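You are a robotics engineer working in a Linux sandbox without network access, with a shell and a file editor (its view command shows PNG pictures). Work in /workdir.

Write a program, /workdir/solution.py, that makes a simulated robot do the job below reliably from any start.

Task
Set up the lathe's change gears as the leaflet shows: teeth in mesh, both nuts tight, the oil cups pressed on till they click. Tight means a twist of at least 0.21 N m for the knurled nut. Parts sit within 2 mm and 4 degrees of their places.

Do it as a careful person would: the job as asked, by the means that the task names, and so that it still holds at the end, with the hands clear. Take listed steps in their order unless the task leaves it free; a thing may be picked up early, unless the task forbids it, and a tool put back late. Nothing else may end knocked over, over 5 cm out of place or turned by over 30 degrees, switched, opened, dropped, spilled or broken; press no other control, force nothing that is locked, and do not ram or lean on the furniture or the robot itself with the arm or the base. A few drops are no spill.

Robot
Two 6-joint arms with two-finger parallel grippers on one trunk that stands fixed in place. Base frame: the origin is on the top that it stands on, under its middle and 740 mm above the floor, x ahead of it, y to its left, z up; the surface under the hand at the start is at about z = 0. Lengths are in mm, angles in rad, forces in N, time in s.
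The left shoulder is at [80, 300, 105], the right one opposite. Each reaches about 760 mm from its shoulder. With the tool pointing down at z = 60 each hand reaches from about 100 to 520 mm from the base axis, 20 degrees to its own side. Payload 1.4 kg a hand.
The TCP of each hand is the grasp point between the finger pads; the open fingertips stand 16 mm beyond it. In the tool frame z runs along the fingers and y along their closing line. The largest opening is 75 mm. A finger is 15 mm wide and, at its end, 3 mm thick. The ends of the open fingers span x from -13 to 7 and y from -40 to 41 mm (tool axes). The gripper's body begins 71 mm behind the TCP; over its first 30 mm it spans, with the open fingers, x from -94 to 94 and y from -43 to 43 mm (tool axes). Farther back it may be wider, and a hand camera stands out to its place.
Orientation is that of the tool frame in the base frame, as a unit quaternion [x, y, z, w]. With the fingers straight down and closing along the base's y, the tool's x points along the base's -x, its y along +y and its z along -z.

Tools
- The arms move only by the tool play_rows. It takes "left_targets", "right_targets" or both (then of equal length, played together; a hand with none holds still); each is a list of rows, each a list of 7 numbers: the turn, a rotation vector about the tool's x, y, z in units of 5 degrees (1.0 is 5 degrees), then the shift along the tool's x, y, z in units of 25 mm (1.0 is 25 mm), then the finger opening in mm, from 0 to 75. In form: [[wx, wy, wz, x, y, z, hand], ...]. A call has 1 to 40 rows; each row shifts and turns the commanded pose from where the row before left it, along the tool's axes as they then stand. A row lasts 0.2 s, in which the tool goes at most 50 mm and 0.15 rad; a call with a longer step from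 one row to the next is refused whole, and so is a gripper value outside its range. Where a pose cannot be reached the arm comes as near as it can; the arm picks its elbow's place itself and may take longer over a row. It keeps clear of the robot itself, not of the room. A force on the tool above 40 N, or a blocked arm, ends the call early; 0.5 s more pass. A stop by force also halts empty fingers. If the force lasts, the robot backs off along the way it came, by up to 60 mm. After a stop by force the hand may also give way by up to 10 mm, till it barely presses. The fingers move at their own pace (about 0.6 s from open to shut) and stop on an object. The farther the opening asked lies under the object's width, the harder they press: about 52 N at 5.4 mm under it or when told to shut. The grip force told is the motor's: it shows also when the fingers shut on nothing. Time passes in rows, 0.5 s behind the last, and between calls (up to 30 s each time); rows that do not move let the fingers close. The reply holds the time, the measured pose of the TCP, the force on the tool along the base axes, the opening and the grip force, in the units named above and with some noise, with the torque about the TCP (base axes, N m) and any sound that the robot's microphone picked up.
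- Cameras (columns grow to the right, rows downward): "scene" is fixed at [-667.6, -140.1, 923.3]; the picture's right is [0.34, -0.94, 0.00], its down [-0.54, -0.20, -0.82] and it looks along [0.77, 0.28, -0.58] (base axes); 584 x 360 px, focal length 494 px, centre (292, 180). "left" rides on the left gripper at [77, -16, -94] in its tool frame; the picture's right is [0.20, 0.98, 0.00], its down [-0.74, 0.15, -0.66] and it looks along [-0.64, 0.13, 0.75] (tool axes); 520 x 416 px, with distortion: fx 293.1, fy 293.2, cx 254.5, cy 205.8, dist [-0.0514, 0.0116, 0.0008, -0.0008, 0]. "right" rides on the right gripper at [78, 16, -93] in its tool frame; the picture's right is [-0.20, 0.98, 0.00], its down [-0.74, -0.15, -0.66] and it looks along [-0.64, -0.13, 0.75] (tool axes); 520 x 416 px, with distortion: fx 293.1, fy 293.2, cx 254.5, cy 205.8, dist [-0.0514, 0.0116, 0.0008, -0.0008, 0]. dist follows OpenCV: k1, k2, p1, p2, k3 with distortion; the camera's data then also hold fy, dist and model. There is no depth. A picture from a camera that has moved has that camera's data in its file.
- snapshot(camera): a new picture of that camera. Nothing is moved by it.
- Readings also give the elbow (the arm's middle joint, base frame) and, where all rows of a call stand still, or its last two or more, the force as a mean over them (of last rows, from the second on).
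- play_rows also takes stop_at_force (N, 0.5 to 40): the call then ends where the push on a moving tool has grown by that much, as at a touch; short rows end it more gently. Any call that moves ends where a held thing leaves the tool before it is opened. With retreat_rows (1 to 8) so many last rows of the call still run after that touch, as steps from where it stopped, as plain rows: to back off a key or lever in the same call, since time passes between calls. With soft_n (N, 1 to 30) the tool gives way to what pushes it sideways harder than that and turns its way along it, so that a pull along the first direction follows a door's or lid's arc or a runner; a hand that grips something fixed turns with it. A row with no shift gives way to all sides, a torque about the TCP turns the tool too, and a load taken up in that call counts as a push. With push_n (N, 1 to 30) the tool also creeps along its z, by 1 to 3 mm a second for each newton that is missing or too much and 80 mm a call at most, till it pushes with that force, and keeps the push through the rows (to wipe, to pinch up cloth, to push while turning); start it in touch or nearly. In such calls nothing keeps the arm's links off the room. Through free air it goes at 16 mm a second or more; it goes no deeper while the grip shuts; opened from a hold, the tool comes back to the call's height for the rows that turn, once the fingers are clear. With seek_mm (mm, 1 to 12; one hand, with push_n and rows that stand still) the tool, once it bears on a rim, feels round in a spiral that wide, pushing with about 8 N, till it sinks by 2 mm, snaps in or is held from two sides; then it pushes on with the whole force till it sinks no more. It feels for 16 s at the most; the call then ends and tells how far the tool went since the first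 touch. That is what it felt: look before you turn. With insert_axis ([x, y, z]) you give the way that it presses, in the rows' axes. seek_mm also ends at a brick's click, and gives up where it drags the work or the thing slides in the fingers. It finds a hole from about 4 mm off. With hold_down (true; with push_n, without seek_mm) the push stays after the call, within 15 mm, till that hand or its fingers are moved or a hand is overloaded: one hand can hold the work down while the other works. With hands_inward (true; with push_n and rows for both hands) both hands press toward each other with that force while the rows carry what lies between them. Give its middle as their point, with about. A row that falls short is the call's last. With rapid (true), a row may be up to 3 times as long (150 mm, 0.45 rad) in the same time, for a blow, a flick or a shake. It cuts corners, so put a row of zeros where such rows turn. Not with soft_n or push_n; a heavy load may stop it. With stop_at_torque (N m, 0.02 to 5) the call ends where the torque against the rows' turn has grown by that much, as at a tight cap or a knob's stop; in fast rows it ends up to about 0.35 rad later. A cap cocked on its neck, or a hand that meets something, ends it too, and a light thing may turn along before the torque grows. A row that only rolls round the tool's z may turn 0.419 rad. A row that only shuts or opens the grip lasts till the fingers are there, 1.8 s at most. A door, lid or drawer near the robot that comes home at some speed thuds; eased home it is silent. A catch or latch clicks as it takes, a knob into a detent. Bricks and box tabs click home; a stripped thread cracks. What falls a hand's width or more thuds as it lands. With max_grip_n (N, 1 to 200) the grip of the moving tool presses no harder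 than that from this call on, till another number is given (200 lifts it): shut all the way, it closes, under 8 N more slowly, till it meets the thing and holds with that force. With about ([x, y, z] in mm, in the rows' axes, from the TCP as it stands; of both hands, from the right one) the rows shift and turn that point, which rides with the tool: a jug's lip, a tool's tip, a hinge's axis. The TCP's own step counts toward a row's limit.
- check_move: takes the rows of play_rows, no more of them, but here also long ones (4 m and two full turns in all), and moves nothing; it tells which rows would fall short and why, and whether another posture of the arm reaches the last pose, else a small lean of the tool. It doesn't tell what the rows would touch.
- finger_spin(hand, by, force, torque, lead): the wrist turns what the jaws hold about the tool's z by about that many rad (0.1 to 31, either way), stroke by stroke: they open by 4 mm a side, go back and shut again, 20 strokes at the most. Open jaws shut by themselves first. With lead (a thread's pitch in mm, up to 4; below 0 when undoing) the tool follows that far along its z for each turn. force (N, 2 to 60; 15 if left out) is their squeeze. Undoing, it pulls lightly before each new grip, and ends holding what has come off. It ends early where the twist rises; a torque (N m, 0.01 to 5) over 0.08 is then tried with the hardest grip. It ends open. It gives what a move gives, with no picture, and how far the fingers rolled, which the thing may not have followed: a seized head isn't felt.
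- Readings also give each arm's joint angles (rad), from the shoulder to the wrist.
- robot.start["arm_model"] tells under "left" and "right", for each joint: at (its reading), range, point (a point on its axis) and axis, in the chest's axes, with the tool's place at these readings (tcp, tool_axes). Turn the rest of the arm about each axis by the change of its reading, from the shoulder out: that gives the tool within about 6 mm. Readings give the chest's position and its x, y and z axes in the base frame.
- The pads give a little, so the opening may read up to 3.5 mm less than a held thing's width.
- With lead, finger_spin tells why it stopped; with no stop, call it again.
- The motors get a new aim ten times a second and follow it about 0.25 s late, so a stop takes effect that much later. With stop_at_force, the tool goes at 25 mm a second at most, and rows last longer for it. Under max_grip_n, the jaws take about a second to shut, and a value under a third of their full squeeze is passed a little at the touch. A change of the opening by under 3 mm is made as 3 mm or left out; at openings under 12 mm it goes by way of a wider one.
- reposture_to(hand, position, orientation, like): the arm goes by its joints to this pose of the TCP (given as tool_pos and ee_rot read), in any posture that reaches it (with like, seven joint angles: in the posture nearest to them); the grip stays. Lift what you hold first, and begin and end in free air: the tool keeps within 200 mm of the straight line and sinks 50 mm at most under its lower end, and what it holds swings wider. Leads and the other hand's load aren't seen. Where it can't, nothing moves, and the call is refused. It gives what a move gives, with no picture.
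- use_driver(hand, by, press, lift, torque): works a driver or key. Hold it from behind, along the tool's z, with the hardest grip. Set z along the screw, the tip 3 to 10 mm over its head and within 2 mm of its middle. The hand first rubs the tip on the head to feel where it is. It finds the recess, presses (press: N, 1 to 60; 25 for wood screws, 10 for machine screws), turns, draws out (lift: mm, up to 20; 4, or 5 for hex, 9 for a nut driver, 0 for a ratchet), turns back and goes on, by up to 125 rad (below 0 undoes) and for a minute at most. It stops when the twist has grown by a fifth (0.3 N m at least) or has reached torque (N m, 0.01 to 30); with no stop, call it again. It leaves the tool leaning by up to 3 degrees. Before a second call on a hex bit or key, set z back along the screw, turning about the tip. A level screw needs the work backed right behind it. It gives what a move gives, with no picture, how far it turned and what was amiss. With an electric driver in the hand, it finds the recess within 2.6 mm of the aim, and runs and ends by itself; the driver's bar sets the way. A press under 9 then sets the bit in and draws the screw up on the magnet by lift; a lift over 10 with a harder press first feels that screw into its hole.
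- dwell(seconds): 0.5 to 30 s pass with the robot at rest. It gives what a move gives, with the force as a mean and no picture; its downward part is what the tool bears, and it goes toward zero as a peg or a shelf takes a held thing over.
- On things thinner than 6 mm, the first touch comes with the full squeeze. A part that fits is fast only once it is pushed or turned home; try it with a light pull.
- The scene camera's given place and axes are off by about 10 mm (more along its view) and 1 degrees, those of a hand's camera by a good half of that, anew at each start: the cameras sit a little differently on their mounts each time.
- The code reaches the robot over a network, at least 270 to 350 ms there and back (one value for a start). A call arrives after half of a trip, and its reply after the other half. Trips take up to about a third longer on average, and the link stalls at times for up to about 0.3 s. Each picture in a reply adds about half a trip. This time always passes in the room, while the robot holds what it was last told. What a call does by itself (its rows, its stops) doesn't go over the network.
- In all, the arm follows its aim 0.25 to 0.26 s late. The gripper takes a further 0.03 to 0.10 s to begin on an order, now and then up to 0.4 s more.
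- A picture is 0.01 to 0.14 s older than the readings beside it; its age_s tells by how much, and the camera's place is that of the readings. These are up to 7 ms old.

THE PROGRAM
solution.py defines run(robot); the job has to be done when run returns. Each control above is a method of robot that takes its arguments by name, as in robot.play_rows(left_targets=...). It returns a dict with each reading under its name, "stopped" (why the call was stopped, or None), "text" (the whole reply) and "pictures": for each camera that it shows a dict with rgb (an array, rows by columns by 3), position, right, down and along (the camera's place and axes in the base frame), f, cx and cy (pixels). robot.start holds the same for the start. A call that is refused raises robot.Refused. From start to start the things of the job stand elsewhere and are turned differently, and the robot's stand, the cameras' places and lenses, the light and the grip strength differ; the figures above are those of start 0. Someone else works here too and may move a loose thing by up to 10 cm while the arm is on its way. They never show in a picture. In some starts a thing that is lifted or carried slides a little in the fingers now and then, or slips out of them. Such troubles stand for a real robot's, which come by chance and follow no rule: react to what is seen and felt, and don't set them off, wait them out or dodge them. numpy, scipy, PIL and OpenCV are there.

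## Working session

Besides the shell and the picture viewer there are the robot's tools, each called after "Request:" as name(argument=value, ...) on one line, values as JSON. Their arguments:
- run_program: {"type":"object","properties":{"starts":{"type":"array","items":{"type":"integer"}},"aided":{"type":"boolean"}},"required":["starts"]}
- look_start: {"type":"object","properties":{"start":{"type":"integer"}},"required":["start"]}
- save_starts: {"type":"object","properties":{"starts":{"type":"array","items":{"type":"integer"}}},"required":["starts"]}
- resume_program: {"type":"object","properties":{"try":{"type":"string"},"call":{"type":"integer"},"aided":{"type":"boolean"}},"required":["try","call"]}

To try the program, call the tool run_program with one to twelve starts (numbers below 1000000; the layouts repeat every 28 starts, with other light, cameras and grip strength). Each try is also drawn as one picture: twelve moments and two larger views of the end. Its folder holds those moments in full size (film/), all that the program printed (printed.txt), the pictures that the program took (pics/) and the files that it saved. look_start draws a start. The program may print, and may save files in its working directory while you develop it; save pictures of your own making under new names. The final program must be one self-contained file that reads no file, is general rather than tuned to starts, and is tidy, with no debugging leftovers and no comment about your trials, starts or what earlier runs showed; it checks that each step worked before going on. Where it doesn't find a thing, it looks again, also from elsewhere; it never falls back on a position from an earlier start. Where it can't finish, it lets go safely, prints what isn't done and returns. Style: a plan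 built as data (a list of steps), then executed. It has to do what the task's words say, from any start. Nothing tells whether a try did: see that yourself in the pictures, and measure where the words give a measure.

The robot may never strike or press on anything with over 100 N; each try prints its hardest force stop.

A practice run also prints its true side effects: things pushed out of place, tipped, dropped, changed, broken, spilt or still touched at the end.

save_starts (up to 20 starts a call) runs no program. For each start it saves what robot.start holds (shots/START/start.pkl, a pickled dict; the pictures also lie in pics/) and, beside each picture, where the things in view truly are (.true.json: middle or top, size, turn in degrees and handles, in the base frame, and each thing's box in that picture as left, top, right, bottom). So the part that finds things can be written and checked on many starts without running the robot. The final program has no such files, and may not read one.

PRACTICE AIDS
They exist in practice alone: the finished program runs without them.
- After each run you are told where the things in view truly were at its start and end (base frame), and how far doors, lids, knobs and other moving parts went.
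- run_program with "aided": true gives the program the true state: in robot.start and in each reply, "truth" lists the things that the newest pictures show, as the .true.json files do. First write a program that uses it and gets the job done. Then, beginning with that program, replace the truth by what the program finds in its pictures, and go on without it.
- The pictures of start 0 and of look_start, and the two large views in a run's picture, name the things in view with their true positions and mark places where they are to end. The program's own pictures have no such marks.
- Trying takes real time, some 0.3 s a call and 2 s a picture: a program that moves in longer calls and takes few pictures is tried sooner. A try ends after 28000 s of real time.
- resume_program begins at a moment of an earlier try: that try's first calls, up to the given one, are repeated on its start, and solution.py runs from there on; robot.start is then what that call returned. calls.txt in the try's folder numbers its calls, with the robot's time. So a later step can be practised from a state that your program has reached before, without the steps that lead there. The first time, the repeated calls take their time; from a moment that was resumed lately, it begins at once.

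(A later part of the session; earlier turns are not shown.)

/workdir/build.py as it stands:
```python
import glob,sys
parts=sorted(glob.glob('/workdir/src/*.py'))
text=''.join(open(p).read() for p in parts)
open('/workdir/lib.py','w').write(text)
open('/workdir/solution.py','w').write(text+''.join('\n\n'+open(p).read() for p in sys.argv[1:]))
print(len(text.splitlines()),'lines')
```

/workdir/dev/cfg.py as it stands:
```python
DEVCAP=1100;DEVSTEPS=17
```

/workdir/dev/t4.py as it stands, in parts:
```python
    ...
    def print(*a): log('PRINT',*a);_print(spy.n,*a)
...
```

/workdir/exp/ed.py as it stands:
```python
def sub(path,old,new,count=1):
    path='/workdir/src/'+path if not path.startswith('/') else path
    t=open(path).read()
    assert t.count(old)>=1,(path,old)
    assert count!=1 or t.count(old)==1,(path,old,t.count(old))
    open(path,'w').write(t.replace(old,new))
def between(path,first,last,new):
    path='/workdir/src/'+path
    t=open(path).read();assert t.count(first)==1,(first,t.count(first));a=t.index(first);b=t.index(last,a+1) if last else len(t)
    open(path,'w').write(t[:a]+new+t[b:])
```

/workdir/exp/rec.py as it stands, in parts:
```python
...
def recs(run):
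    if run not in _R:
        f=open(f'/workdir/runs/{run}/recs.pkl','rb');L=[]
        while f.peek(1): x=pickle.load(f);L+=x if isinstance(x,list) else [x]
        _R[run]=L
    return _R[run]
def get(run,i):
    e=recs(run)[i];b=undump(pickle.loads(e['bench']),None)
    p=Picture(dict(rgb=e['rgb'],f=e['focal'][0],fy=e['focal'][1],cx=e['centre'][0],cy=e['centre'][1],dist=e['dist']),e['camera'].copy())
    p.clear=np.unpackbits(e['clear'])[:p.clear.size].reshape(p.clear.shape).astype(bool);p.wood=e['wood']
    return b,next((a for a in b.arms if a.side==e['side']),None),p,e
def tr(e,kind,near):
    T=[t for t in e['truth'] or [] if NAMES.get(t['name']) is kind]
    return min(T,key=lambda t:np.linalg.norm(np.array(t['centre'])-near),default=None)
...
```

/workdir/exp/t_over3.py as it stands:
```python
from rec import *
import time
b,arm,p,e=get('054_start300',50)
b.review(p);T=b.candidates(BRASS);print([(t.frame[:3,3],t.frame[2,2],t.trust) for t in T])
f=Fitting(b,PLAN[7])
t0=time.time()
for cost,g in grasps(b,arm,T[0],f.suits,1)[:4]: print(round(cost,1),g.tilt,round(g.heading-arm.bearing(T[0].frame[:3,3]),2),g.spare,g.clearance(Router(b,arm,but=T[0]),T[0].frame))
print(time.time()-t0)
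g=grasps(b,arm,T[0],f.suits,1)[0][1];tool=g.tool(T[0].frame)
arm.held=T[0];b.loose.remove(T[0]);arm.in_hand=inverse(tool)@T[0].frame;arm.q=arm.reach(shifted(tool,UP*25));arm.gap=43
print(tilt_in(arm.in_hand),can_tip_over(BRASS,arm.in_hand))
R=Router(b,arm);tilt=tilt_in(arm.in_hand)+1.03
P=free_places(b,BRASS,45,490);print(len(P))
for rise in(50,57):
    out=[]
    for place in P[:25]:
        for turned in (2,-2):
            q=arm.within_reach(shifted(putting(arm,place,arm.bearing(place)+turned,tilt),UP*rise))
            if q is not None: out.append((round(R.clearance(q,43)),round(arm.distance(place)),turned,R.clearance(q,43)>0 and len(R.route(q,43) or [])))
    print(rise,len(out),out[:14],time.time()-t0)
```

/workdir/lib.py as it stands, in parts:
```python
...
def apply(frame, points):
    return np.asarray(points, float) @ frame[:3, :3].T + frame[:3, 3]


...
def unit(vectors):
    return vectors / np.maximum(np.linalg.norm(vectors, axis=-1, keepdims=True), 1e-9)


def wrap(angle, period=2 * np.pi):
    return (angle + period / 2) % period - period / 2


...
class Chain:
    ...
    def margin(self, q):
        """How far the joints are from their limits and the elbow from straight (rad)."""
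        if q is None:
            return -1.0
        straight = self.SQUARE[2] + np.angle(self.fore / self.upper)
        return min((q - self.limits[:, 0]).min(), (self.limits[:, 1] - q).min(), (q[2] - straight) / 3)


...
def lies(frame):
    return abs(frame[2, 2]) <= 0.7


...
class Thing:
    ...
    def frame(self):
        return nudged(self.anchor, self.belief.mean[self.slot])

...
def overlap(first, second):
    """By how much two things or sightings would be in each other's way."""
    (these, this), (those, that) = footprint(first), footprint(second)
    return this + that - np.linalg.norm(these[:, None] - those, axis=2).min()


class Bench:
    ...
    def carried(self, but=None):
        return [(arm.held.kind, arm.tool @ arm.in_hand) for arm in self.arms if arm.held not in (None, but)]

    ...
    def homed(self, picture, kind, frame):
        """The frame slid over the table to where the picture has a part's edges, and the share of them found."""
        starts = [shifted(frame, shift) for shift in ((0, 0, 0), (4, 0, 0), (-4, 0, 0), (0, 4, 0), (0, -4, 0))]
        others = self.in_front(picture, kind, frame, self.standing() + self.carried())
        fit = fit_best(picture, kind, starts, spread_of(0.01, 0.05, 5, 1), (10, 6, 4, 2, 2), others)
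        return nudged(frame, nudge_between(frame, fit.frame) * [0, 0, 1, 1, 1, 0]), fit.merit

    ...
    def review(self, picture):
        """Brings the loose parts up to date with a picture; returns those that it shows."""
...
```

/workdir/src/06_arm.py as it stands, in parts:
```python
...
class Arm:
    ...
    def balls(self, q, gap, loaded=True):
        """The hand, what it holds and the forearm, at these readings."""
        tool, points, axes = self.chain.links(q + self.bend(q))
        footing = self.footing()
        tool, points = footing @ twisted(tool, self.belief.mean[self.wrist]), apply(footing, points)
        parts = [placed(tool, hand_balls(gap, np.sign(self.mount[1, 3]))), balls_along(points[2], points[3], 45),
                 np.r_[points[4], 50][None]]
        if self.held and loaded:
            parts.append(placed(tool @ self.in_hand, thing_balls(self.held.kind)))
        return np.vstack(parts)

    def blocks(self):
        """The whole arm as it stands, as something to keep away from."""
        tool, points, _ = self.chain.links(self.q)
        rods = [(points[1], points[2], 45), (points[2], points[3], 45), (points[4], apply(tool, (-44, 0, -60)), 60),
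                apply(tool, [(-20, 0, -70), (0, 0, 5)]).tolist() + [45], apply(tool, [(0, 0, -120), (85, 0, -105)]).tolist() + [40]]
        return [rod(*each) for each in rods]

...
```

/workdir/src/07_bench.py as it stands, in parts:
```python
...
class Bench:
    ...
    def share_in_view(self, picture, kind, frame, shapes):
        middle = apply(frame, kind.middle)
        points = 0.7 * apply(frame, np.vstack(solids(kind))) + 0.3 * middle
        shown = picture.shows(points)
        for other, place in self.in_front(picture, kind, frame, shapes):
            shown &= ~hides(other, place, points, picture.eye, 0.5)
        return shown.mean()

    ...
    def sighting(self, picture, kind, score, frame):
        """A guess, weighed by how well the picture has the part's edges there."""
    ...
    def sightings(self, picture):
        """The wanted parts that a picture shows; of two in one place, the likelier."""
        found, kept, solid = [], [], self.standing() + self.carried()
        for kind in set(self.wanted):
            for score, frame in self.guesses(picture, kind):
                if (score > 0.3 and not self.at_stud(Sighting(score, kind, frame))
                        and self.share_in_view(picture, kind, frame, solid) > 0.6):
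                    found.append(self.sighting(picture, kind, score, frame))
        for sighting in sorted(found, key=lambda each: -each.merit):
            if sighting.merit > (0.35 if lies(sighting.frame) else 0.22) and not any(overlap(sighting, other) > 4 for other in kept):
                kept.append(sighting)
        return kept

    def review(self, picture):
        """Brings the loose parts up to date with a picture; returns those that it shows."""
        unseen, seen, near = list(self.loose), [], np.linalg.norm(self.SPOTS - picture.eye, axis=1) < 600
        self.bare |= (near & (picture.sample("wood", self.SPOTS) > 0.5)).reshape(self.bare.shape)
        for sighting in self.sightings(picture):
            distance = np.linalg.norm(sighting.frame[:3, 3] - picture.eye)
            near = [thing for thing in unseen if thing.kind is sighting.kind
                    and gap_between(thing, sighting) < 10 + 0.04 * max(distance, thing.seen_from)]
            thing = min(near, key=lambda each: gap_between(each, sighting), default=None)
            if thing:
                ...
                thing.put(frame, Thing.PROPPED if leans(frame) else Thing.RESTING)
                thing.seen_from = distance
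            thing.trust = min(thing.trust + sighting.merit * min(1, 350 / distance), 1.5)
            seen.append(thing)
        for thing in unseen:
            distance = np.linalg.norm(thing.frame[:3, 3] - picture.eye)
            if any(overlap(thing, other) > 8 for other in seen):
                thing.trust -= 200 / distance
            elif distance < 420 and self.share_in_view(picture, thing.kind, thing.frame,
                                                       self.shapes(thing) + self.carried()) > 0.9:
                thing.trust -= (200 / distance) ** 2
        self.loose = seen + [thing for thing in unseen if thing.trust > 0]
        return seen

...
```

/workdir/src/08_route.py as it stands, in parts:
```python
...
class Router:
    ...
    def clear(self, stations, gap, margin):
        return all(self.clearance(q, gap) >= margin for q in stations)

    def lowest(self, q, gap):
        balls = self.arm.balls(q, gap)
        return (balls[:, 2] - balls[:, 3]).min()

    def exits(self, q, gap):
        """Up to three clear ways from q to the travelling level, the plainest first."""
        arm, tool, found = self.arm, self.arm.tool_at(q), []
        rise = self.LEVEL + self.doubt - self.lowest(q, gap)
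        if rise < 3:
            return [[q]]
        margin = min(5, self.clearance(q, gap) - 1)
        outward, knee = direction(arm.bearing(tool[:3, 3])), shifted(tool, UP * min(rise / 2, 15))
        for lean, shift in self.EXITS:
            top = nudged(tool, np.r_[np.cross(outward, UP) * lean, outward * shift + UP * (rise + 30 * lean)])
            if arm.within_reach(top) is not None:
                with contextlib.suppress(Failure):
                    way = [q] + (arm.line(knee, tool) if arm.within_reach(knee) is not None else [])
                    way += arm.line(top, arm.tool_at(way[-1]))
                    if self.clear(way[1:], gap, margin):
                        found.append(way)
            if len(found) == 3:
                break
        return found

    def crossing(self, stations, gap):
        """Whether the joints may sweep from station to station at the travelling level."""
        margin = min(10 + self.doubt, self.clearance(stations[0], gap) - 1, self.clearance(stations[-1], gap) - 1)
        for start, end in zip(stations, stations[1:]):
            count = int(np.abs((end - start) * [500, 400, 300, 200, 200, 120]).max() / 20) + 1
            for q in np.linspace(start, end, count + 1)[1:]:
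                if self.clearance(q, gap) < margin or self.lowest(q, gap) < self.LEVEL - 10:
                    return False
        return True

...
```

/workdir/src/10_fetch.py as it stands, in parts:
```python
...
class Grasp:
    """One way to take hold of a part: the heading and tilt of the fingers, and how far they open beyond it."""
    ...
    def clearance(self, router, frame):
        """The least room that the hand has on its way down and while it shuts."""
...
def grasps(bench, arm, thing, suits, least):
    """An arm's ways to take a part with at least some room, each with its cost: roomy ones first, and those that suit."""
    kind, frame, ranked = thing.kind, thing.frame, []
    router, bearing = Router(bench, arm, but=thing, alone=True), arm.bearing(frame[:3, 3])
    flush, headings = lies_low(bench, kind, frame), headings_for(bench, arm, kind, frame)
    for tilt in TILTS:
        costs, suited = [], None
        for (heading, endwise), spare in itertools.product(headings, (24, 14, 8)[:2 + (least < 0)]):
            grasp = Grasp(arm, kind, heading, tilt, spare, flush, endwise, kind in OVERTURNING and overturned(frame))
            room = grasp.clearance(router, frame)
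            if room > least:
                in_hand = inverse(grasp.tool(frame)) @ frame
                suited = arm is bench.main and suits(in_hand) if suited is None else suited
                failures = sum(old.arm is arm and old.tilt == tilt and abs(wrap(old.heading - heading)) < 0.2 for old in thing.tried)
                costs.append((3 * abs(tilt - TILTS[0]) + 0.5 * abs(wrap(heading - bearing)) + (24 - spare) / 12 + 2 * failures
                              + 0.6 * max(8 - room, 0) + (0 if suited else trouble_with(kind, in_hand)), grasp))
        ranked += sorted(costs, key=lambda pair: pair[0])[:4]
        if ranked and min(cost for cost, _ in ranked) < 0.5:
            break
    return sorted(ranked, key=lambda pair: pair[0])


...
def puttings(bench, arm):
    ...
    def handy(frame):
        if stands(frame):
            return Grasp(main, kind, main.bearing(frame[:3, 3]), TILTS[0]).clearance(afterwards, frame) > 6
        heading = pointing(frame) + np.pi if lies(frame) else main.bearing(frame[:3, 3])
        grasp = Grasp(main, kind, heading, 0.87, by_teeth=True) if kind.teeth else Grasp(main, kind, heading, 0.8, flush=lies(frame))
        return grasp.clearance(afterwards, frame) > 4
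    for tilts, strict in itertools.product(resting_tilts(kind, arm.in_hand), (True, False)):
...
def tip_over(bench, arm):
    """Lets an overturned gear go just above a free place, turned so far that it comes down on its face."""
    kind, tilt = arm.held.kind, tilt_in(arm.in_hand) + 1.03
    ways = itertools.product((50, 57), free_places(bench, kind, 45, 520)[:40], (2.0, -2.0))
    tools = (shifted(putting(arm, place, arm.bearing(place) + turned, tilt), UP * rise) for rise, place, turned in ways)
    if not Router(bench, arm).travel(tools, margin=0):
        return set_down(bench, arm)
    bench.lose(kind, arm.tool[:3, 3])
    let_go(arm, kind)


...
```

```bash
cd /workdir && cp -r src bak/src_055 && cat exp/rec.py && cat dev/t4.py && cat src/01_math.py | sed -n 75,161p
```

```text
import sys;sys.path.insert(0,'/workdir')
import lib
from lib import *
exec(open('/workdir/dev/common.py').read())
_R={}
def recs(run):
    if run not in _R:
        f=open(f'/workdir/runs/{run}/recs.pkl','rb');L=[]
        while f.peek(1): x=pickle.load(f);L+=x if isinstance(x,list) else [x]
        _R[run]=L
    return _R[run]
def get(run,i):
    e=recs(run)[i];b=undump(pickle.loads(e['bench']),None)
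    p=Picture(dict(rgb=e['rgb'],f=e['focal'][0],fy=e['focal'][1],cx=e['centre'][0],cy=e['centre'][1],dist=e['dist']),e['camera'].copy())
    p.clear=np.unpackbits(e['clear'])[:p.clear.size].reshape(p.clear.shape).astype(bool);p.wood=e['wood']
    return b,next((a for a in b.arms if a.side==e['side']),None),p,e
def tr(e,kind,near):
    T=[t for t in e['truth'] or [] if NAMES.get(t['name']) is kind]
    return min(T,key=lambda t:np.linalg.norm(np.array(t['centre'])-near),default=None)
if __name__=='__main__':
    ims=[]
    for a in sys.argv[2:]:
        run,i=a.split(':');b,arm,p,e=get(run,int(i))
        ims.append(overlay(p,[s for s in b.shapes() if s[0] not in(MAST,LEAFLET)]+b.carried() if sys.argv[1]=='o' else [],sc=1.25,text=a))
    sheet(ims,'/workdir/view/r.png',min(len(ims),2 if len(ims)<5 else 3))
import os,sys,traceback
RESUME=None;MODES={}
def which(robot):
    for n in MODES:
        st=pickle.load(open(f'/workdir/shots/{n}/start.pkl','rb'))
        if all(np.allclose(st[k],robot.start[k],atol=.35) for k in('left_tool_pos','right_tool_pos')): return n
LOGF=open('log.txt','w');RECF=open('recs.pkl','wb');SPY=[None];BENCH=[None];RECS=[];DEPTH=[0]
def now(): 
    return SPY[0].log[-1][2].get('time',0) if SPY[0].log else 0
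def log(*a):
    print(f'{SPY[0].n:4d} {now():6.1f}','  '*DEPTH[0],*a,file=LOGF,flush=True)
def truth():
    for e in SPY[0].log[::-1]:
        if e[2].get('truth'): return e[2]['truth']
    return []
def near_truth(kind,frame):
    c=apply(frame,UP*kind.height/2);T=[t for t in truth() if NAMES.get(t['name']) is kind]
    if not T: return ''
    t=min(T,key=lambda t:np.linalg.norm(np.array(t['centre'])-c));return f"err {c-np.array(t['centre'])}"+(f" T{t['tilt']}" if t.get('tilt',0)>3 else '')
def wrapf(owner,name,before=None,after=None,quiet=False):
    f=getattr(owner,name) if owner else globals()[name]
    @functools.wraps(f)
    def g(*a,**k):
        if not quiet: log(name,before(*a,**k) if before else '')
        DEPTH[0]+=not quiet
        try: r=f(*a,**k)
        except Failure as e: DEPTH[0]-=not quiet;log(name,'FAILS',e);raise
        DEPTH[0]-=not quiet
        if after: log(name,'->',after(r,*a,**k))
        return r
    if owner: setattr(owner,name,g)
    else: globals()[name]=g
    return g
def state(f): return f'[N{lean_of(f):.0f}]' if leans(f) else '' if stands(f) else f"[L{pointing(f):.1f}]" if lies(f) else '[V]'
def tilt_of(t): return np.arctan2(t[2,0],-t[2,2])
def armtext(a):
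    t=a.tool;r=a.reply;return f"{a.side[0]} {t[:3,3]} h{wrap(heading_of(t)-a.bearing(t[:3,3])):.2f} t{tilt_of(t):.2f} gap {a.gap:.1f} F{np.array(r[a.side+'_wrist_force'])} tz {r[a.side+'_torque'][2]:.2f}"
def fittext(f):
    p=f.place;return f"h {f.height:.1f} xy {p[:2,3]} lean {lean_of(p):.1f} yaw {yaw_of(p):.2f} push {f.arm.push}"
def held_text(a): return f"in_hand {a.in_hand[:3,3]} tilt {np.arctan2(-a.in_hand[0,2],-a.in_hand[2,2]):.3f} side {a.in_hand[1,2]:.3f}"
def patch():
    play=Arm.play
    def p(s,path,**k):
        try: play(s,path,**k)
        finally: log('.',len(path),k or '',armtext(s),s.reply['stopped'] or '',*[l for l in s.reply['text'].splitlines() if l.startswith('heard')])
    Arm.play=p
    look=Bench.look
    def l(s,arm):
        pic=look(s,arm);RECS.append(0);pickle.dump(dict(n=SPY[0].n,side=arm and arm.side,rgb=pic.rgb,camera=pic.camera.copy(),clear=np.packbits(pic.clear),wood=pic.wood,focal=pic.focal,centre=pic.centre,dist=pic.dist,truth=SPY[0].log[-1][2].get('truth'),bench=pickle.dumps(dump(s))),RECF);RECF.flush();log('look',len(RECS)-1);return pic
    Bench.look=l
    fb=fit_best
    def fit(pic,kind,*a,**k):
        r=fb(pic,kind,*a,**k);log('fit',kind.name,f'q {r.quality:.2f} n {r.count}',r.frame[:3,3],f'lean {lean_of(r.frame):.1f}');return r
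    globals()['fit_best']=fit
    wrapf(Bench,'measure_part',after=lambda r,b,a,p,t:f"{r} {t.frame[:3,3]} {near_truth(t.kind,t.frame)}",quiet=True)
    wrapf(Bench,'measure_held',after=lambda r,b,a,p:f"{r and round(r,1)} {held_text(a)} {near_truth(a.held.kind,a.tool@a.in_hand)}",quiet=True)
    wrapf(Bench,'review',after=lambda r,b,p:' '.join(f"{t.kind.name[:4]}{state(t.frame)}({t.frame[0,3]:.0f},{t.frame[1,3]:.0f}){t.trust:.1f}" for t in r),quiet=True)
    wrapf(Bench,'heights_on_stud',after=lambda r,*a:' '.join(f"{q:.2f}@{h:.1f}" for q,h in sorted(r)[::-1][:4]),quiet=True)
    wrapf(Bench,'leaning_on_stud',after=lambda r,*a:f"{r[0]:.2f} {r[1][:3,3]} lean {lean_of(r[1]):.0f}",quiet=True)
    wrapf(Arm,'settle',after=lambda r,a,t,*k:nudge_between(t,a.tool_at(a.q))[3:],quiet=True)
    wrapf(Router,'travel',after=lambda r,*a,**k:r,quiet=True)
    for n in('survey','find_plate','practise','rest','search','fetch','lift','let_go','clear_hands','make_room','tip_over'): wrapf(None,n)
    wrapf(None,'set_down',after=lambda r,b,a:f"{state(b.loose[-1].frame)} {b.loose[-1].frame[:3,3]} {near_truth(b.loose[-1].kind,b.loose[-1].frame)}")
    wr=Bench.wrong_way_round
    def w(p,f): r=wr(p,f);log('wrong_way_round',r);return r
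    Bench.wrong_way_round=staticmethod(w)
    wrapf(Fitting,'move',after=lambda r,f,t,*a,**k:f"{len(t)} {fittext(f)}",quiet=True) if 0 else None
    wrapf(None,'approach',after=lambda r,*a:f"{r[1].arm.side} tilt {r[1].tilt} spare {r[1].spare} {state(r[0].frame)} {'ENDS' if r[1].endwise else ''}")
    wrapf(None,'take_hold',after=lambda r,a,*k:held_text(a))
    for n in('descend','stir','aim_anew','turn_teeth'): wrapf(Fitting,n,after=lambda r,f,*a,**k:f"{np.round(a,1)} {k or ''} {fittext(f)}",quiet=True)
    for n in('line_up','lower','tighten','take_again'): wrapf(Fitting,n,after=lambda r,f,*a,**k:f"{r} {fittext(f)}")
    wrapf(Fitting,'inspect',after=lambda r,f,*a:f"{None if f.found is None else (round(f.found[2,3],1),round(lean_of(f.found)))} seat {f.seat} {near_truth(f.kind,f.axis@upright(0,0,f.seat))}")
    co=Fitting.carry_out
    def c(f):
        pickle.dump(dump(f.bench),open(f'ck_{SPY[0].n}.pkl','wb'));log('=====',f.kind.name,f.step.stud,f'real {time.time()-T0:.0f} cpu {time.process_time():.0f}');co(f)
    Fitting.carry_out=c
    def pr(*a): log('PRINT',*a);__builtins__['print'](SPY[0].n,*a) if isinstance(__builtins__,dict) else __builtins__.print(SPY[0].n,*a)
    return pr
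_print=print
def log(*a):
    _print(f'{SPY[0].n:4d} {now():6.1f}','  '*DEPTH[0],*a,file=LOGF,flush=True)
_run=run;T0=time.time()
def run(robot):
    global print,survey,Bench
    globals()['CAP']=DEVCAP
    SPY[0]=spy=Spy(robot,RESUME[1] if RESUME else 0);patch()
    def print(*a): log('PRINT',*a);_print(spy.n,*a)
    try:
        if RESUME:
            b=undump(pickle.load(open(f'/workdir/runs/{RESUME[0]}/ck_{RESUME[1]}.pkl','rb')),spy);to_do=PLAN[len(b.fitted):][:DEVSTEPS]
            try:
                for s in to_do: Fitting(b,s).carry_out()
            except Failure as e: print('Giving up',e)
            clear_hands(b)
        elif which(robot) in MODES: MODES[which(robot)](spy)
        else:
            del PLAN[DEVSTEPS:];_run(spy)
    except SystemExit as e: print('exit',e)
    except Exception: print(traceback.format_exc())
    finally:
        log('end',f'real {time.time()-T0:.0f} cpu {time.process_time():.0f}');pickle.dump(spy.log,open('calls.pkl','wb'))
def wrap(angle, period=2 * np.pi):
    return (angle + period / 2) % period - period / 2


def direction(heading):
    return np.array([np.cos(heading), np.sin(heading), 0.0])


def yaw_of(frame):
    return np.arctan2(frame[1, 0], frame[0, 0])


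def lean_of(frame):
    """The angle between the frame's z and the vertical, in degrees."""
    return np.degrees(np.arccos(np.clip(frame[2, 2], -1, 1)))


def hand_axes(heading, tilt):
    """Tool axes with a level closing line, the fingers leaning by tilt toward heading (rad)."""
    return turn(UP * heading) @ turn([0, -tilt, 0]) @ np.diag([-1.0, 1.0, -1.0])


def heading_of(tool):
    return np.arctan2(-tool[0, 1], tool[1, 1])


# ---------------------------------------------------------------- kinematics

class Chain:
    """The six moving joints of one arm, from the robot's own arm model."""

    MOVING = [0, 1, 3, 4, 5, 6]
    SQUARE = np.array([0, 0, np.pi / 2, np.pi / 2, np.pi / 2, 0])

    def __init__(self, model, chest):
        self.home = np.array(model["at"])[self.MOVING]
        self.limits = np.array(model["range"])[self.MOVING]
        self.points = np.array(model["point"])[self.MOVING] + chest
        self.axes = unit(np.array(model["axis"])[self.MOVING])
        self.tool = pose(np.array(model["tcp"]) + chest,
                         Rotation.from_matrix(np.array(model["tool_axes"]).T).as_matrix())
        tool, points, axes = self.links(self.SQUARE)
        self.base = points[0]
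        self.signs = np.sign([axes[0, 2], axes[4, 0], axes[5, 2]])
        wrist = np.array([points[5, 0], self.base[1], points[4, 2]])
        self.wrist_in_tool = apply(inverse(tool), wrist)
        self.square_axes = tool[:3, :3]
        self.shoulder, self.upper, self.fore, self.neck = (
            complex(v[0], v[2]) for v in
            (points[1] - self.base, points[2] - points[1], points[3] - points[2], wrist - points[3]))

    def links(self, q):
        """The tool's pose, and a point and the direction of each joint's axis."""
        frame, points, axes = np.eye(4), [], []
        for point, axis, angle in zip(self.points, self.axes, q - self.home):
            points.append(apply(frame, point))
            axes.append(frame[:3, :3] @ axis)
            rotation = turn(axis * angle)
            frame = frame @ pose(point - rotation @ point, rotation)
        return frame @ self.tool, np.array(points), np.array(axes)

    def forward(self, q):
        return self.links(q)[0]

    def joints(self, tool):
        """The joint angles of a tool pose, limits aside; None if the arm is too short."""
        wrist = apply(tool, self.wrist_in_tool) - self.base
        swing = np.arctan2(wrist[1], wrist[0])
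        r = turn(-UP * swing) @ tool[:3, :3] @ self.square_axes.T
        pitch = np.arctan2(r[0, 2], r[2, 2])
        side, roll = -np.arcsin(np.clip(r[1, 2], -1, 1)), np.arctan2(r[1, 0], r[1, 1])
        reach = complex(np.hypot(*wrist[:2]), wrist[2]) - self.neck * np.exp(-1j * pitch) - self.shoulder
        a, b = abs(self.upper), abs(self.fore)
        bend = (abs(reach) ** 2 - a * a - b * b) / (2 * a * b)
        if abs(bend) > 1:
            return None
        elbow = np.arccos(bend) + np.angle(self.fore / self.upper)
        lift = np.angle((self.upper + self.fore * np.exp(-1j * elbow)) / reach)
        return self.SQUARE + [self.signs[0] * swing, lift, elbow, pitch - lift - elbow,
                              self.signs[1] * side, self.signs[2] * roll]

    def margin(self, q):
        """How far the joints are from their limits and the elbow from straight (rad)."""
        if q is None:
            return -1.0
        straight = self.SQUARE[2] + np.angle(self.fore / self.upper)
        return min((q - self.limits[:, 0]).min(), (self.limits[:, 1] - q).min(), (q[2] - straight) / 3)
```

```bash
cd /workdir && python - <<'E'
import sys;sys.path.insert(0,'exp')
from ed import *
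sub('06_arm.py',"""                 np.r_[points[4], 50][None]]""","""                 [np.r_[points[4], 50], np.r_[points[4] + 25 * unit(points[4] - points[3]), 45]]]""")
sub('10_fetch.py',"itertools.product((50, 57), free_places","itertools.product((50, 57, 64, 71), free_places")
sub('08_route.py',"""            if len(found) == 3:
                break
        return found
""","""            if len(found) == 3:
                break
        return found or self.shoulder_exit(q, gap, margin)

    def shoulder_exit(self, q, gap, margin):
        \"\"\"The way up to the travelling level by the shoulder alone, if that is clear.\"\"\"
        way = [q]
        while self.lowest(way[-1], gap) < self.LEVEL + self.doubt:
            way.append(way[-1] - [0, 0.05, 0, 0, 0, 0])
            if self.arm.chain.margin(way[-1]) < 0 or self.clearance(way[-1], gap) < margin:
                return []
        return [way]
""")
E
python build.py; cat > exp/t_forget.py <<'E'
from rec import *
import sys
for run in sys.argv[1:]:
  R=recs(run)
  for i,e in enumerate(R):
    if not e['side'] or not e['truth']: continue
    b,arm,p,e=get(run,i)
    if b.rack is None: continue
    before={t:(t.trust,t.frame.copy()) for t in b.loose}
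    shapes={t:b.shapes(t)+b.carried() for t in b.loose}
    seen=b.review(p)
    for t,(trust,fr) in before.items():
        if t not in seen and t.trust<trust and trust>.3:
            d=np.linalg.norm(fr[:3,3]-p.eye);T=tr(e,t.kind,apply(fr,t.kind.middle))
            off=np.linalg.norm((np.array(T['centre'])-apply(fr,t.kind.middle))[:2]) if T else 999
            print(run[4:],i,t.kind.name[:6],f'd {d:.0f} trust {trust:.1f}->{t.trust:.1f} off {off:.0f} q {b.homed(p,t.kind,fr)[1]:.2f}','OVL' if any(overlap(t,o)>8 for o in seen) else '',flush=True)
  _=R.clear()
E
cd exp; ls ../runs | grep -E '^05[35]' | tr '\n' ' '; (OMP_NUM_THREADS=1 timeout 560 python t_forget.py 053_start10 053_start17 053_start27 053_start21 053_start23 055_start9 > /tmp/f1.txt 2>&1 &  OMP_NUM_THREADS=1 timeout 560 python t_forget.py 053_start58 053_start61 053_start62 053_start63 053_start67 053_start68 053_start75 > /tmp/f2.txt 2>&1; wait); wc -l /tmp/f1.txt /tmp/f2.txt
```

```text
2529 lines
053_start10 053_start17 053_start21 053_start23 053_start27 053_start58 053_start61 053_start62 053_start63 053_start67 053_start68 053_start75 055_start0 055_start2 055_start3 055_start4 055_start5 055_start9   72 /tmp/f1.txt
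 109 /tmp/f2.txt
 181 total
```

```bash
cd /workdir && cat /tmp/f1.txt /tmp/f2.txt | grep -v OVL | awk '{off=$9; q=$11; c=(off<12?"there":"gone"); print c, q, $3, $5}' | sort | awk '{k=$1; s[k]=s[k]" "$2"/"substr($3,1,3)"/"$4} END{for(k in s) print k, s[k]"\n"}'; cat /tmp/f1.txt /tmp/f2.txt | grep OVL | awk '$9<12' | head -20
```

```text
there  0.27/spa/338 0.27/ste/338 0.29/knu/361 0.32/knu/159 0.35/was/175 0.37/ste/163 0.40/was/175 0.44/was/395 0.46/ste/384 0.50/was/237 0.52/was/352 0.60/ste/264 0.63/knu/268 0.64/bus/389 0.64/ste/201 0.65/ste/361 0.67/knu/333 0.67/was/363 0.69/ste/308 0.72/knu/261 0.73/spa/225 0.73/ste/221 0.73/ste/322 0.78/knu/354 0.79/knu/218 0.80/knu/215 0.80/was/319 0.84/knu/366 0.85/knu/209 0.85/ste/212 0.94/was/289 1.00/was/294

gone  0.03/bus/246 0.03/knu/161 0.04/bus/194 0.04/was/183 0.06/bra/174 0.06/bus/348 0.07/bus/192 0.07/bus/321 0.07/bus/348 0.07/bus/353 0.08/bus/306 0.08/bus/310 0.09/bus/302 0.09/bus/343 0.09/was/399 0.10/bus/305 0.10/bus/347 0.10/bus/362 0.10/was/246 0.10/was/304 0.10/was/391 0.10/was/394 0.11/bus/181 0.12/was/335 0.12/was/392 0.12/was/420 0.13/bus/176 0.13/bus/195 0.13/bus/307 0.13/ste/314 0.15/was/392 0.17/bus/414 0.17/was/356 0.19/bus/177 0.20/bus/322 0.21/was/289 0.22/bus/364 0.23/bus/299 0.23/ste/165 0.24/bus/281 0.27/was/316 0.30/bus/405 0.31/bra/145 0.39/was/418 0.48/was/272 0.75/bus/386 q/iro/d q/oil/d q/oil/d q/oil/d q/oil/d q/oil/d q/oil/d q/oil/d q/oil/d q/oil/d q/oil/d q/oil/d q/oil/d q/oil/d q/oil/d q/oil/d q/oil/d q/oil/d q/oil/d q/oil/d q/oil/d q/oil/d q/oil/d q/oil/d q/oil/d q/oil/d q/oil/d q/oil/d q/oil/d q/oil/d q/oil/d q/oil/d q/oil/d q/oil/d q/oil/d q/oil/d q/oil/d q/oil/d q/oil/d q/oil/d q/oil/d q/oil/d q/oil/d q/oil/d q/oil/d q/oil/d q/oil/d q/oil/d q/oil/d q/oil/d q/oil/d q/oil/d q/oil/d q/oil/d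 q/oil/d q/oil/d q/oil/d q/oil/d q/oil/d q/oil/d q/oil/d q/oil/d q/oil/d q/oil/d q/tie/d q/tie/d q/tie/d q/tie/d q/tie/d q/tie/d q/tie/d q/tie/d

start10 17 brass  d 548 trust 1.5->1.1 off 2 q 0.69 OVL
start17 17 brass  d 530 trust 1.4->1.0 off 3 q 0.52 OVL
start23 14 fiber  d 561 trust 1.1->0.8 off 1 q 0.13 OVL
start23 19 steel  d 479 trust 0.6->0.2 off 7 q 0.68 OVL
start9 38 fiber  d 315 trust 1.5->0.9 off 5 q 0.76 OVL
start9 57 knurle d 137 trust 1.5->0.0 off 3 q 0.28 OVL
start58 19 steel  d 316 trust 1.5->0.9 off 3 q 0.54 OVL
start61 14 fiber  d 565 trust 1.0->0.6 off 2 q 0.37 OVL
start61 15 fiber  d 470 trust 1.0->0.5 off 2 q 0.36 OVL
start62 23 brass  d 316 trust 1.5->0.9 off 8 q 0.64 OVL
start63 17 fiber  d 510 trust 0.5->0.1 off 2 q 0.85 OVL
start75 21 brass  d 443 trust 1.5->1.0 off 3 q 0.72 OVL
start75 29 steel  d 532 trust 1.5->1.1 off 8 q 0.87 OVL
```

```bash
cd /workdir && python - <<'E'
import sys;sys.path.insert(0,'exp')
from ed import *
sub('07_bench.py',"""            elif distance < 420 and self.share_in_view(picture, thing.kind, thing.frame,
                                                       self.shapes(thing) + self.carried()) > 0.9:
                thing.trust -= (200 / distance) ** 2
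""","""            elif distance < 420 and self.missing(picture, thing):
                thing.trust -= (200 / distance) ** 2
""")
sub('07_bench.py',"""    def review(self, picture):
""","""    def missing(self, picture, thing):
        \"\"\"Whether a picture has a thing's place in plain view, and not even the edges of a trusted one there.\"\"\"
        return (self.share_in_view(picture, thing.kind, thing.frame, self.shapes(thing) + self.carried()) > 0.9
                and (thing.trust < self.SURE or self.homed(picture, thing.kind, thing.frame)[1] < 0.55))

    def review(self, picture):
""")
E
python build.py; awk 'length>130{print FILENAME": "FNR": "length}' src/*.py; cd exp; OMP_NUM_THREADS=1 python t_over3.py 2>&1 | tail -5
```

```text
2533 lines
src/06_arm.py: 107: 132
src/07_bench.py: 230: 133
src/10_fetch.py: 132: 133
src/10_fetch.py: 287: 133
1.0814921855926514
-2.2715926535897935 True
190
50 50 [(0, 323, 2, 13), (-22, 323, -2, np.False_), (0, 313, 2, 13), (-17, 313, -2, np.False_), (0, 322, 2, 13), (-16, 322, -2, np.False_), (-1, 305, 2, np.False_), (-28, 305, -2, np.False_), (0, 316, 2, 13), (-18, 316, -2, np.False_), (0, 331, 2, 13), (-20, 331, -2, np.False_), (-1, 305, 2, np.False_), (-24, 305, -2, np.False_)] 4.039252519607544
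57 50 [(7, 323, 2, 13), (-22, 323, -2, np.False_), (7, 313, 2, 13), (-15, 313, -2, np.False_), (7, 322, 2, 13), (-9, 322, -2, np.False_), (6, 305, 2, 13), (-27, 305, -2, np.False_), (7, 316, 2, 13), (-12, 316, -2, np.False_), (7, 331, 2, 13), (-16, 331, -2, np.False_), (6, 305, 2, 13), (-17, 305, -2, np.False_)] 6.793038606643677
```

```bash
cd /workdir && cat src/02_kit.py src/05_belief.py; sed -n 1,74p src/01_math.py
```

```text
# ---------------------------------------------------------------- the things

@dataclass(frozen=True)
class Kind:
    """The shape of one sort of thing, standing on z = 0 (mm)."""
    name: str
    colour: str
    rounds: tuple = ()      # upright cylinders: x, radius, bottom, top, bore radius
    slab: tuple = ()        # bottom, top, then for each end: x, half width, corner radius
    teeth: int = 0          # cut into the first of the rounds
    grip: tuple = ()        # width between the pads, lowest height for the fingertips
    mass: float = 0.02      # kg

    @property
    def height(self):
        return max([top for _, _, _, top, _ in self.rounds] + list(self.slab[1:2]))

    @property
    def radius(self):
        return float(np.hypot(*self.slab[3][:2])) if self.slab else self.rounds[0][1]

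    @property
    def girth(self):
        """The radius of the largest circle inside its outline."""
        return self.slab[3][1] if self.slab else self.radius

    @property
    def middle(self):
        return UP * (self.slab[1] if self.slab else self.height / 2)


MODULE = 2.5
STUDS = {"A": -70.6, "B": -7.6, "C": 55.4}      # along the plate
TIPS = {"A": 105.7, "B": 91.5, "C": 105.7}


def gear(name, colour, teeth, mass):
    rounds = (0, (teeth + 2) * MODULE / 2 - 0.2, 1, 12.5, 0), (0, 14.9, 12.5, 23.7, 9)
    return Kind(name, colour, rounds, teeth=teeth, grip=(30, 14.5), mass=mass)


def stud(name, neck):
    x, top = STUDS[name], TIPS[name]
    return (x, 15.5, 16.5, 18.7, 0), (x, 5.9, 18.7, 71, 0), (x, 4.9, 71, neck, 0), (x, 3.45, neck, top, 0)


PLATE = Kind("gear plate", "teal", stud("A", 89.6) + stud("B", 81.4) + stud("C", 89.6),
             slab=(1.7, 16.5, (-112.6, 50.5, 20.3), (112.2, 56.8, 30.5)))
BUSHING = Kind("bushing", "bronze", ((0, 13.8, 1, 3.4, 6.1), (0, 8.8, 3.4, 50.8, 6.1)), grip=(17.6, 26), mass=0.06)
STEEL = gear("steel gear", "steel", 18, 0.18)
IRON = gear("iron gear", "black", 32, 0.5)
BRASS = gear("brass gear", "brass", 16, 0.16)
FIBER = gear("fiber gear", "fiber", 34, 0.11)
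SPACER = Kind("spacer", "blue", ((0, 13.8, 1, 23.7, 9),), grip=(27.5, 14))
BAR = Kind("tie bar", "red", tuple((x, 5, 8, 8, 5) for x in (-63, 0, 63)),
           slab=(0.8, 8, (-80, 12, 0.1), (80, 12, 0.1)), grip=(24, 1), mass=0.2)
WASHER = Kind("washer", "steel", ((0, 12.9, 1, 3.9, 5.2),), grip=(25.6, -2))
NUT = Kind("knurled nut", "grey", ((0, 15.7, 1, 14.1, 5.1),), grip=(31.2, 3), mass=0.06)
CUP = Kind("oil cup", "brass", ((0, 6.8, 1, 17.7, 0),), grip=(14, 7))
ROLLING = BUSHING, SPACER, NUT, CUP     # these may come to lie on their side
OVERTURNING = STEEL, BRASS              # and these on their hub
LEAFLET = Kind("leaflet", "white", slab=(-40, 0, (-213, 150, 0.1), (213, 150, 0.1)))
LEAFLET_LEAN = pose((0, 75, 130), turn([np.radians(60), 0, 0]))     # the sheet, from the middle of its foot
MAST = Kind("the robot's mast", "", ((0, 53, 0, 46, 0), (0, 46, 46, 65, 0), (0, 38, 65, 100, 0), (0, 27, 100, 800, 0)))
RACK_FLOOR, RACK_TOP = 6.0, 15.0
RACK = Kind("rack", "", slab=(0, RACK_FLOOR, (-160, 23, 0.1), (160, 23, 0.1)))
RIB = Kind("rib of the rack", "", slab=(0, RACK_TOP, (-6, 23, 0.1), (6, 23, 0.1)))


def ring(x, radius, z, angles):
    """Points of a level circle, with its direction at each."""
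    cos, sin = np.cos(angles), np.sin(angles)
    return np.c_[x + radius * cos, radius * sin, z + 0 * cos], np.c_[-sin, cos, 0 * cos]


def stroke(start, end, count):
    """Points of a straight edge, with its direction at each."""
    start, end = np.asarray(start, float), np.asarray(end, float)
    along = (np.arange(count)[:, None] + 0.5) / count
    return start + (end - start) * along, np.tile(unit(end - start), (count, 1))


def slab_corners(slab, z):
    corners, (back, front) = [], slab[2:]
    for quarter, ((x, width, radius), side) in enumerate(((front, 1), (back, 1), (back, -1), (front, -1))):
        angles = (quarter + np.linspace(0.05, 0.95, 7 if radius > 1 else 1)) * np.pi / 2
        corners.append(ring(x - np.sign(x) * radius, radius, z, angles)[0] + [0, side * (width - radius), 0])
    return np.vstack(corners)


def tooth_edges(kind, face):
    """The flanks and tips of the teeth round the face at this height; a tooth points along x."""
    tip, middles = kind.radius, np.arange(kind.teeth) * 2 * np.pi / kind.teeth
    edges = [ring(0, tip, face, middles)]
    for side in (1, -1):
        points, across = ring(0, tip - MODULE, face, middles + side * 0.47 * np.pi / kind.teeth)
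        edges.append((points, unit(points * [1, 1, 0]) * 0.94 - side * across * 0.34))
    return edges


def outline(kind, eye, teeth):
    """Points and directions of the edges that may show from an eye given in the thing's own frame."""
    edges = []
    if kind.teeth:
        face = kind.rounds[0][2 if eye[2] < 0 else 3]
        edges += tooth_edges(kind, face) if teeth else []
        edges += [ring(0, kind.rounds[1][4], face, np.arange(24) * np.pi / 12)] if eye[2] < 0 else []
    for x, radius, bottom, top, bore in kind.rounds[bool(kind.teeth):]:
        facing = np.arctan2(eye[1], eye[0] - x)
        angles = facing + np.linspace(0, 2 * np.pi, 24 if radius > 6 or bore else 10, endpoint=False)
        end = top if eye[2] > (top + bottom) / 2 else bottom
        edges.append(ring(x, radius, end, angles))
        if 0 < bore < radius:
            edges.append(ring(x, bore, end, angles))
        if top - bottom > 3:
            edges.append(ring(x, radius, top + bottom - end, angles))
        if top - bottom > 5:
            half = np.arccos(min(0.99, radius / np.hypot(eye[0] - x, eye[1])))
            for foot in ring(x, radius, 0, facing + np.array([half, -half]))[0]:
                edges.append(stroke(foot + UP * bottom, foot + UP * top, int(min(3 + (top - bottom) / 4, 10))))
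    for z in kind.slab[:2]:
        corners = slab_corners(kind.slab, z)
        for start, end in zip(corners, np.roll(corners, -1, axis=0)):
            length = np.linalg.norm(end - start)
            if length > 1:
                edges.append(stroke(start, end, int(np.clip(length / 5, 1, 26))))
    return np.vstack([e[0] for e in edges]), np.vstack([e[1] for e in edges])


@functools.cache
def solids(kind):
    """Clouds of points whose hulls make up the thing."""
    angles = np.linspace(0, 2 * np.pi, 16, endpoint=False)
    clouds = [np.vstack([slab_corners(kind.slab, z) for z in kind.slab[:2]])] if kind.slab else []
    for number, (x, radius, bottom, top, _) in enumerate(() if kind.slab else kind.rounds):
        radius -= 1.5 * bool(kind.teeth and not number)
        clouds.append(np.vstack([ring(x, radius, z, angles)[0] for z in (bottom, top)]))
    return clouds


def stands(frame):
    return frame[2, 2] > 0.7


def lies(frame):
    return abs(frame[2, 2]) <= 0.7


def overturned(frame):
    return frame[2, 2] < -0.7


def leans(frame):
    return 0.7 < frame[2, 2] < 0.99


def pointing(frame):
    """The direction in which the top of a lying or leaning part points."""
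    return np.arctan2(frame[1, 2], frame[0, 2])


def underside(kind, frame):
    """The height of a part's lowest point."""
    return apply(frame, np.vstack(solids(kind)))[:, 2].min() - max(frame[2, 2], 0)


def laid(kind, middle, heading, level=0.0):
    """A round part lying on a level, with its middle over a point and its top toward a heading."""
    droop = (kind.rounds[0][1] - kind.rounds[-1][1]) / kind.height
    frame = pose(middle, turn(UP * heading) @ turn([0, np.pi / 2 + droop, 0])) @ pose(-kind.middle)
    return shifted(frame, UP * (level - underside(kind, frame)))


def end_for_end(kind, frame):
    return frame @ pose(2 * kind.middle, turn([np.pi, 0, 0]))


def crossing(starts, ways, low, high):
    """The stretch of each ray (0 at its start, 1 at its end) that lies between two levels."""
    ways = np.where(np.abs(ways) < 1e-6, 1e-6, ways)
    first, second = (low - starts) / ways, (high - starts) / ways
    return np.maximum(np.minimum(first, second), 0), np.minimum(np.maximum(first, second), 1)


def hides(kind, frame, points, eye, slack):
    """Which points the thing hides from the eye, when grown by slack."""
    starts, eye = apply(inverse(frame), points), apply(inverse(frame), eye)
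    ways, hidden = eye - starts, np.zeros(len(points), bool)
    for number, (x, radius, bottom, top, _) in enumerate(kind.rounds):
        radius -= 2.25 * MODULE * bool(kind.teeth and not number and slack < 0)
        enter, leave = crossing(starts[:, 2], ways[:, 2], bottom - min(slack, 0), top + slack)
        flat, level = starts[:, :2] - [x, 0], ways[:, :2]
        nearest = np.clip(-(flat * level).sum(1) / ((level ** 2).sum(1) + 1e-9), enter, leave)
        hidden |= (leave > enter) & (top > bottom) & (
            np.linalg.norm(flat + nearest[:, None] * level, axis=1) < radius + slack)
    if kind.slab:
        enter, leave = crossing(starts[:, 2], ways[:, 2], kind.slab[0] - min(slack, 0), kind.slab[1] + slack)
        corners = slab_corners(kind.slab, 0)
        outward = unit(np.cross(np.roll(corners, -1, axis=0) - corners, UP))
        enters, leaves = crossing(starts @ outward.T, ways @ outward.T, -1e4, (corners * outward).sum(1) + slack)
        hidden |= np.minimum(leave, leaves.min(1)) > np.maximum(enter, enters.max(1))
    return hidden


# ---------------------------------------------------------------- what is believed

class Belief:
    """One Kalman filter over the errors of both arms and the places of all things."""

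    def __init__(self):
        self.mean, self.spread = np.zeros(0), np.zeros((0, 0))

    def add(self, sigmas):
        slot = slice(len(self.mean), len(self.mean) + len(sigmas))
        self.mean, self.spread = np.pad(self.mean, (0, len(sigmas))), np.pad(self.spread, (0, len(sigmas)))
        self.forget(slot, sigmas)
        return slot

    def forget(self, slot, sigmas):
        self.mean[slot] = self.spread[slot] = self.spread[:, slot] = 0
        self.spread[slot, slot] = np.diag(np.square(sigmas))

    def learn(self, slopes, noise, information, pull):
        shared = self.spread @ slopes.T
        gain = shared @ np.linalg.inv(np.eye(len(pull)) + information @ (slopes @ shared + noise))
        self.mean += gain @ pull
        self.spread -= gain @ information @ shared.T
        self.spread = (self.spread + self.spread.T) / 2


class Thing:
    """A thing on the table, in a hand or on the plate."""

    RESTING = (0.003, 0.003, 0.2, 20, 20, 0.3)
    PROPPED = (0.04, 0.04, 0.2, 20, 20, 1.0)
    UNSURE = (0.003, 0.003, 0.3, 50, 50, 0.3)

    def __init__(self, belief, kind, frame, sigmas=RESTING):
        self.belief, self.kind, self.anchor = belief, kind, frame
        self.trust, self.seen_from, self.tried = 0.0, np.inf, []
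        self.slot = belief.add(sigmas)

    @property
    def frame(self):
        return nudged(self.anchor, self.belief.mean[self.slot])

    def put(self, frame, sigmas=RESTING):
        self.anchor = frame
        self.belief.forget(self.slot, sigmas)
import contextlib
import functools
import itertools
import re
from dataclasses import dataclass

import cv2
import numpy as np
from scipy.spatial.transform import Rotation

UP = np.array([0.0, 0.0, 1.0])


# ---------------------------------------------------------------- poses

def turn(vector):
    """The rotation matrix of a rotation vector."""
    return cv2.Rodrigues(np.asarray(vector, float))[0]


def turn_of(matrix):
    """The rotation vector of a rotation matrix."""
    return Rotation.from_matrix(matrix).as_rotvec()


def pose(position=(0, 0, 0), rotation=None):
    """A 4 x 4 pose."""
    result = np.eye(4)
    result[:3, 3] = position
    if rotation is not None:
        result[:3, :3] = rotation
    return result


def upright(x, y, z=0.0, yaw=0.0):
    return pose((x, y, z), turn(UP * yaw))


def inverse(frame):
    return pose(-frame[:3, :3].T @ frame[:3, 3], frame[:3, :3].T)


def apply(frame, points):
    return np.asarray(points, float) @ frame[:3, :3].T + frame[:3, 3]


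def twisted(frame, twist):
    """The pose after a turn and a shift (six numbers) in its own axes."""
    return frame @ pose(twist[3:], turn(twist[:3]))


def twist_between(first, second):
    step = inverse(first) @ second
    return np.r_[turn_of(step[:3, :3]), step[:3, 3]]


def shifted(frame, shift):
    return pose(shift) @ frame


def skew(vector):
    return np.cross(np.eye(3), vector)


def adjoint(frame):
    """Takes a twist in the frame's own axes to the axes that the frame is given in."""
    rotation = frame[:3, :3]
    return np.block([[rotation, np.zeros((3, 3))], [skew(frame[:3, 3]) @ rotation, rotation]])


def unit(vectors):
    return vectors / np.maximum(np.linalg.norm(vectors, axis=-1, keepdims=True), 1e-9)
```

```bash
cd /workdir && python - <<'E'
import sys;sys.path.insert(0,'exp')
from ed import *
sub('06_arm.py',"""        rods = [(points[1], points[2], 45), (points[2], points[3], 45), (points[4], apply(tool, (-44, 0, -60)), 60),
                apply(tool, [(-20, 0, -70), (0, 0, 5)]).tolist() + [45], apply(tool, [(0, 0, -120), (85, 0, -105)]).tolist() + [40]]
""","""        rods = [(points[1], points[2], 45), (points[2], points[3], 45), (points[4], apply(tool, (-44, 0, -60)), 60),
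                (*apply(tool, [(-20, 0, -70), (0, 0, 5)]), 45), (*apply(tool, [(0, 0, -120), (85, 0, -105)]), 40)]
""")
sub('07_bench.py',"""            if sighting.merit > (0.35 if lies(sighting.frame) else 0.22) and not any(overlap(sighting, other) > 4 for other in kept):
""","""            enough = 0.35 if lies(sighting.frame) else 0.22
            if sighting.merit > enough and not any(overlap(sighting, other) > 4 for other in kept):
""")
sub('10_fetch.py',"""                failures = sum(old.arm is arm and old.tilt == tilt and abs(wrap(old.heading - heading)) < 0.2 for old in thing.tried)
""","""                failures = sum((old.arm, old.tilt) == (arm, tilt) and abs(wrap(old.heading - heading)) < 0.2
                               for old in thing.tried)
""")
sub('10_fetch.py',"""        grasp = Grasp(main, kind, heading, 0.87, by_teeth=True) if kind.teeth else Grasp(main, kind, heading, 0.8, flush=lies(frame))
""","""        grasp = Grasp(main, kind, heading, 0.87 if kind.teeth else 0.8, flush=lies(frame), by_teeth=bool(kind.teeth))
""")
E
python build.py && awk 'length>130{print FILENAME": "FNR": "length}' src/*.py; (cd exp; OMP_NUM_THREADS=1 timeout 500 python t_plan.py 3 16 2>&1 | tail -6); cp -r src bak/src_056; python build.py dev/common.py dev/t4.py dev/cfg.py
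```

```text
2535 lines
3 8s r344 stee:t0.6r583 STAND(-0.60/0.60) spac:Ht0.22r200 STAND(-0.22/0.22) fibe:t0.6r605 STAND(-0.60/0.60)
16 13s r327 iron:Ht0.22r174 STAND(-0.22/0.22) iron:t0.1r342 spac:Ht0.6r220 STAND(-0.60/0.60) wash:t0.35r473 knur:t0.47r274 oil :t0.1r213
2535 lines
```

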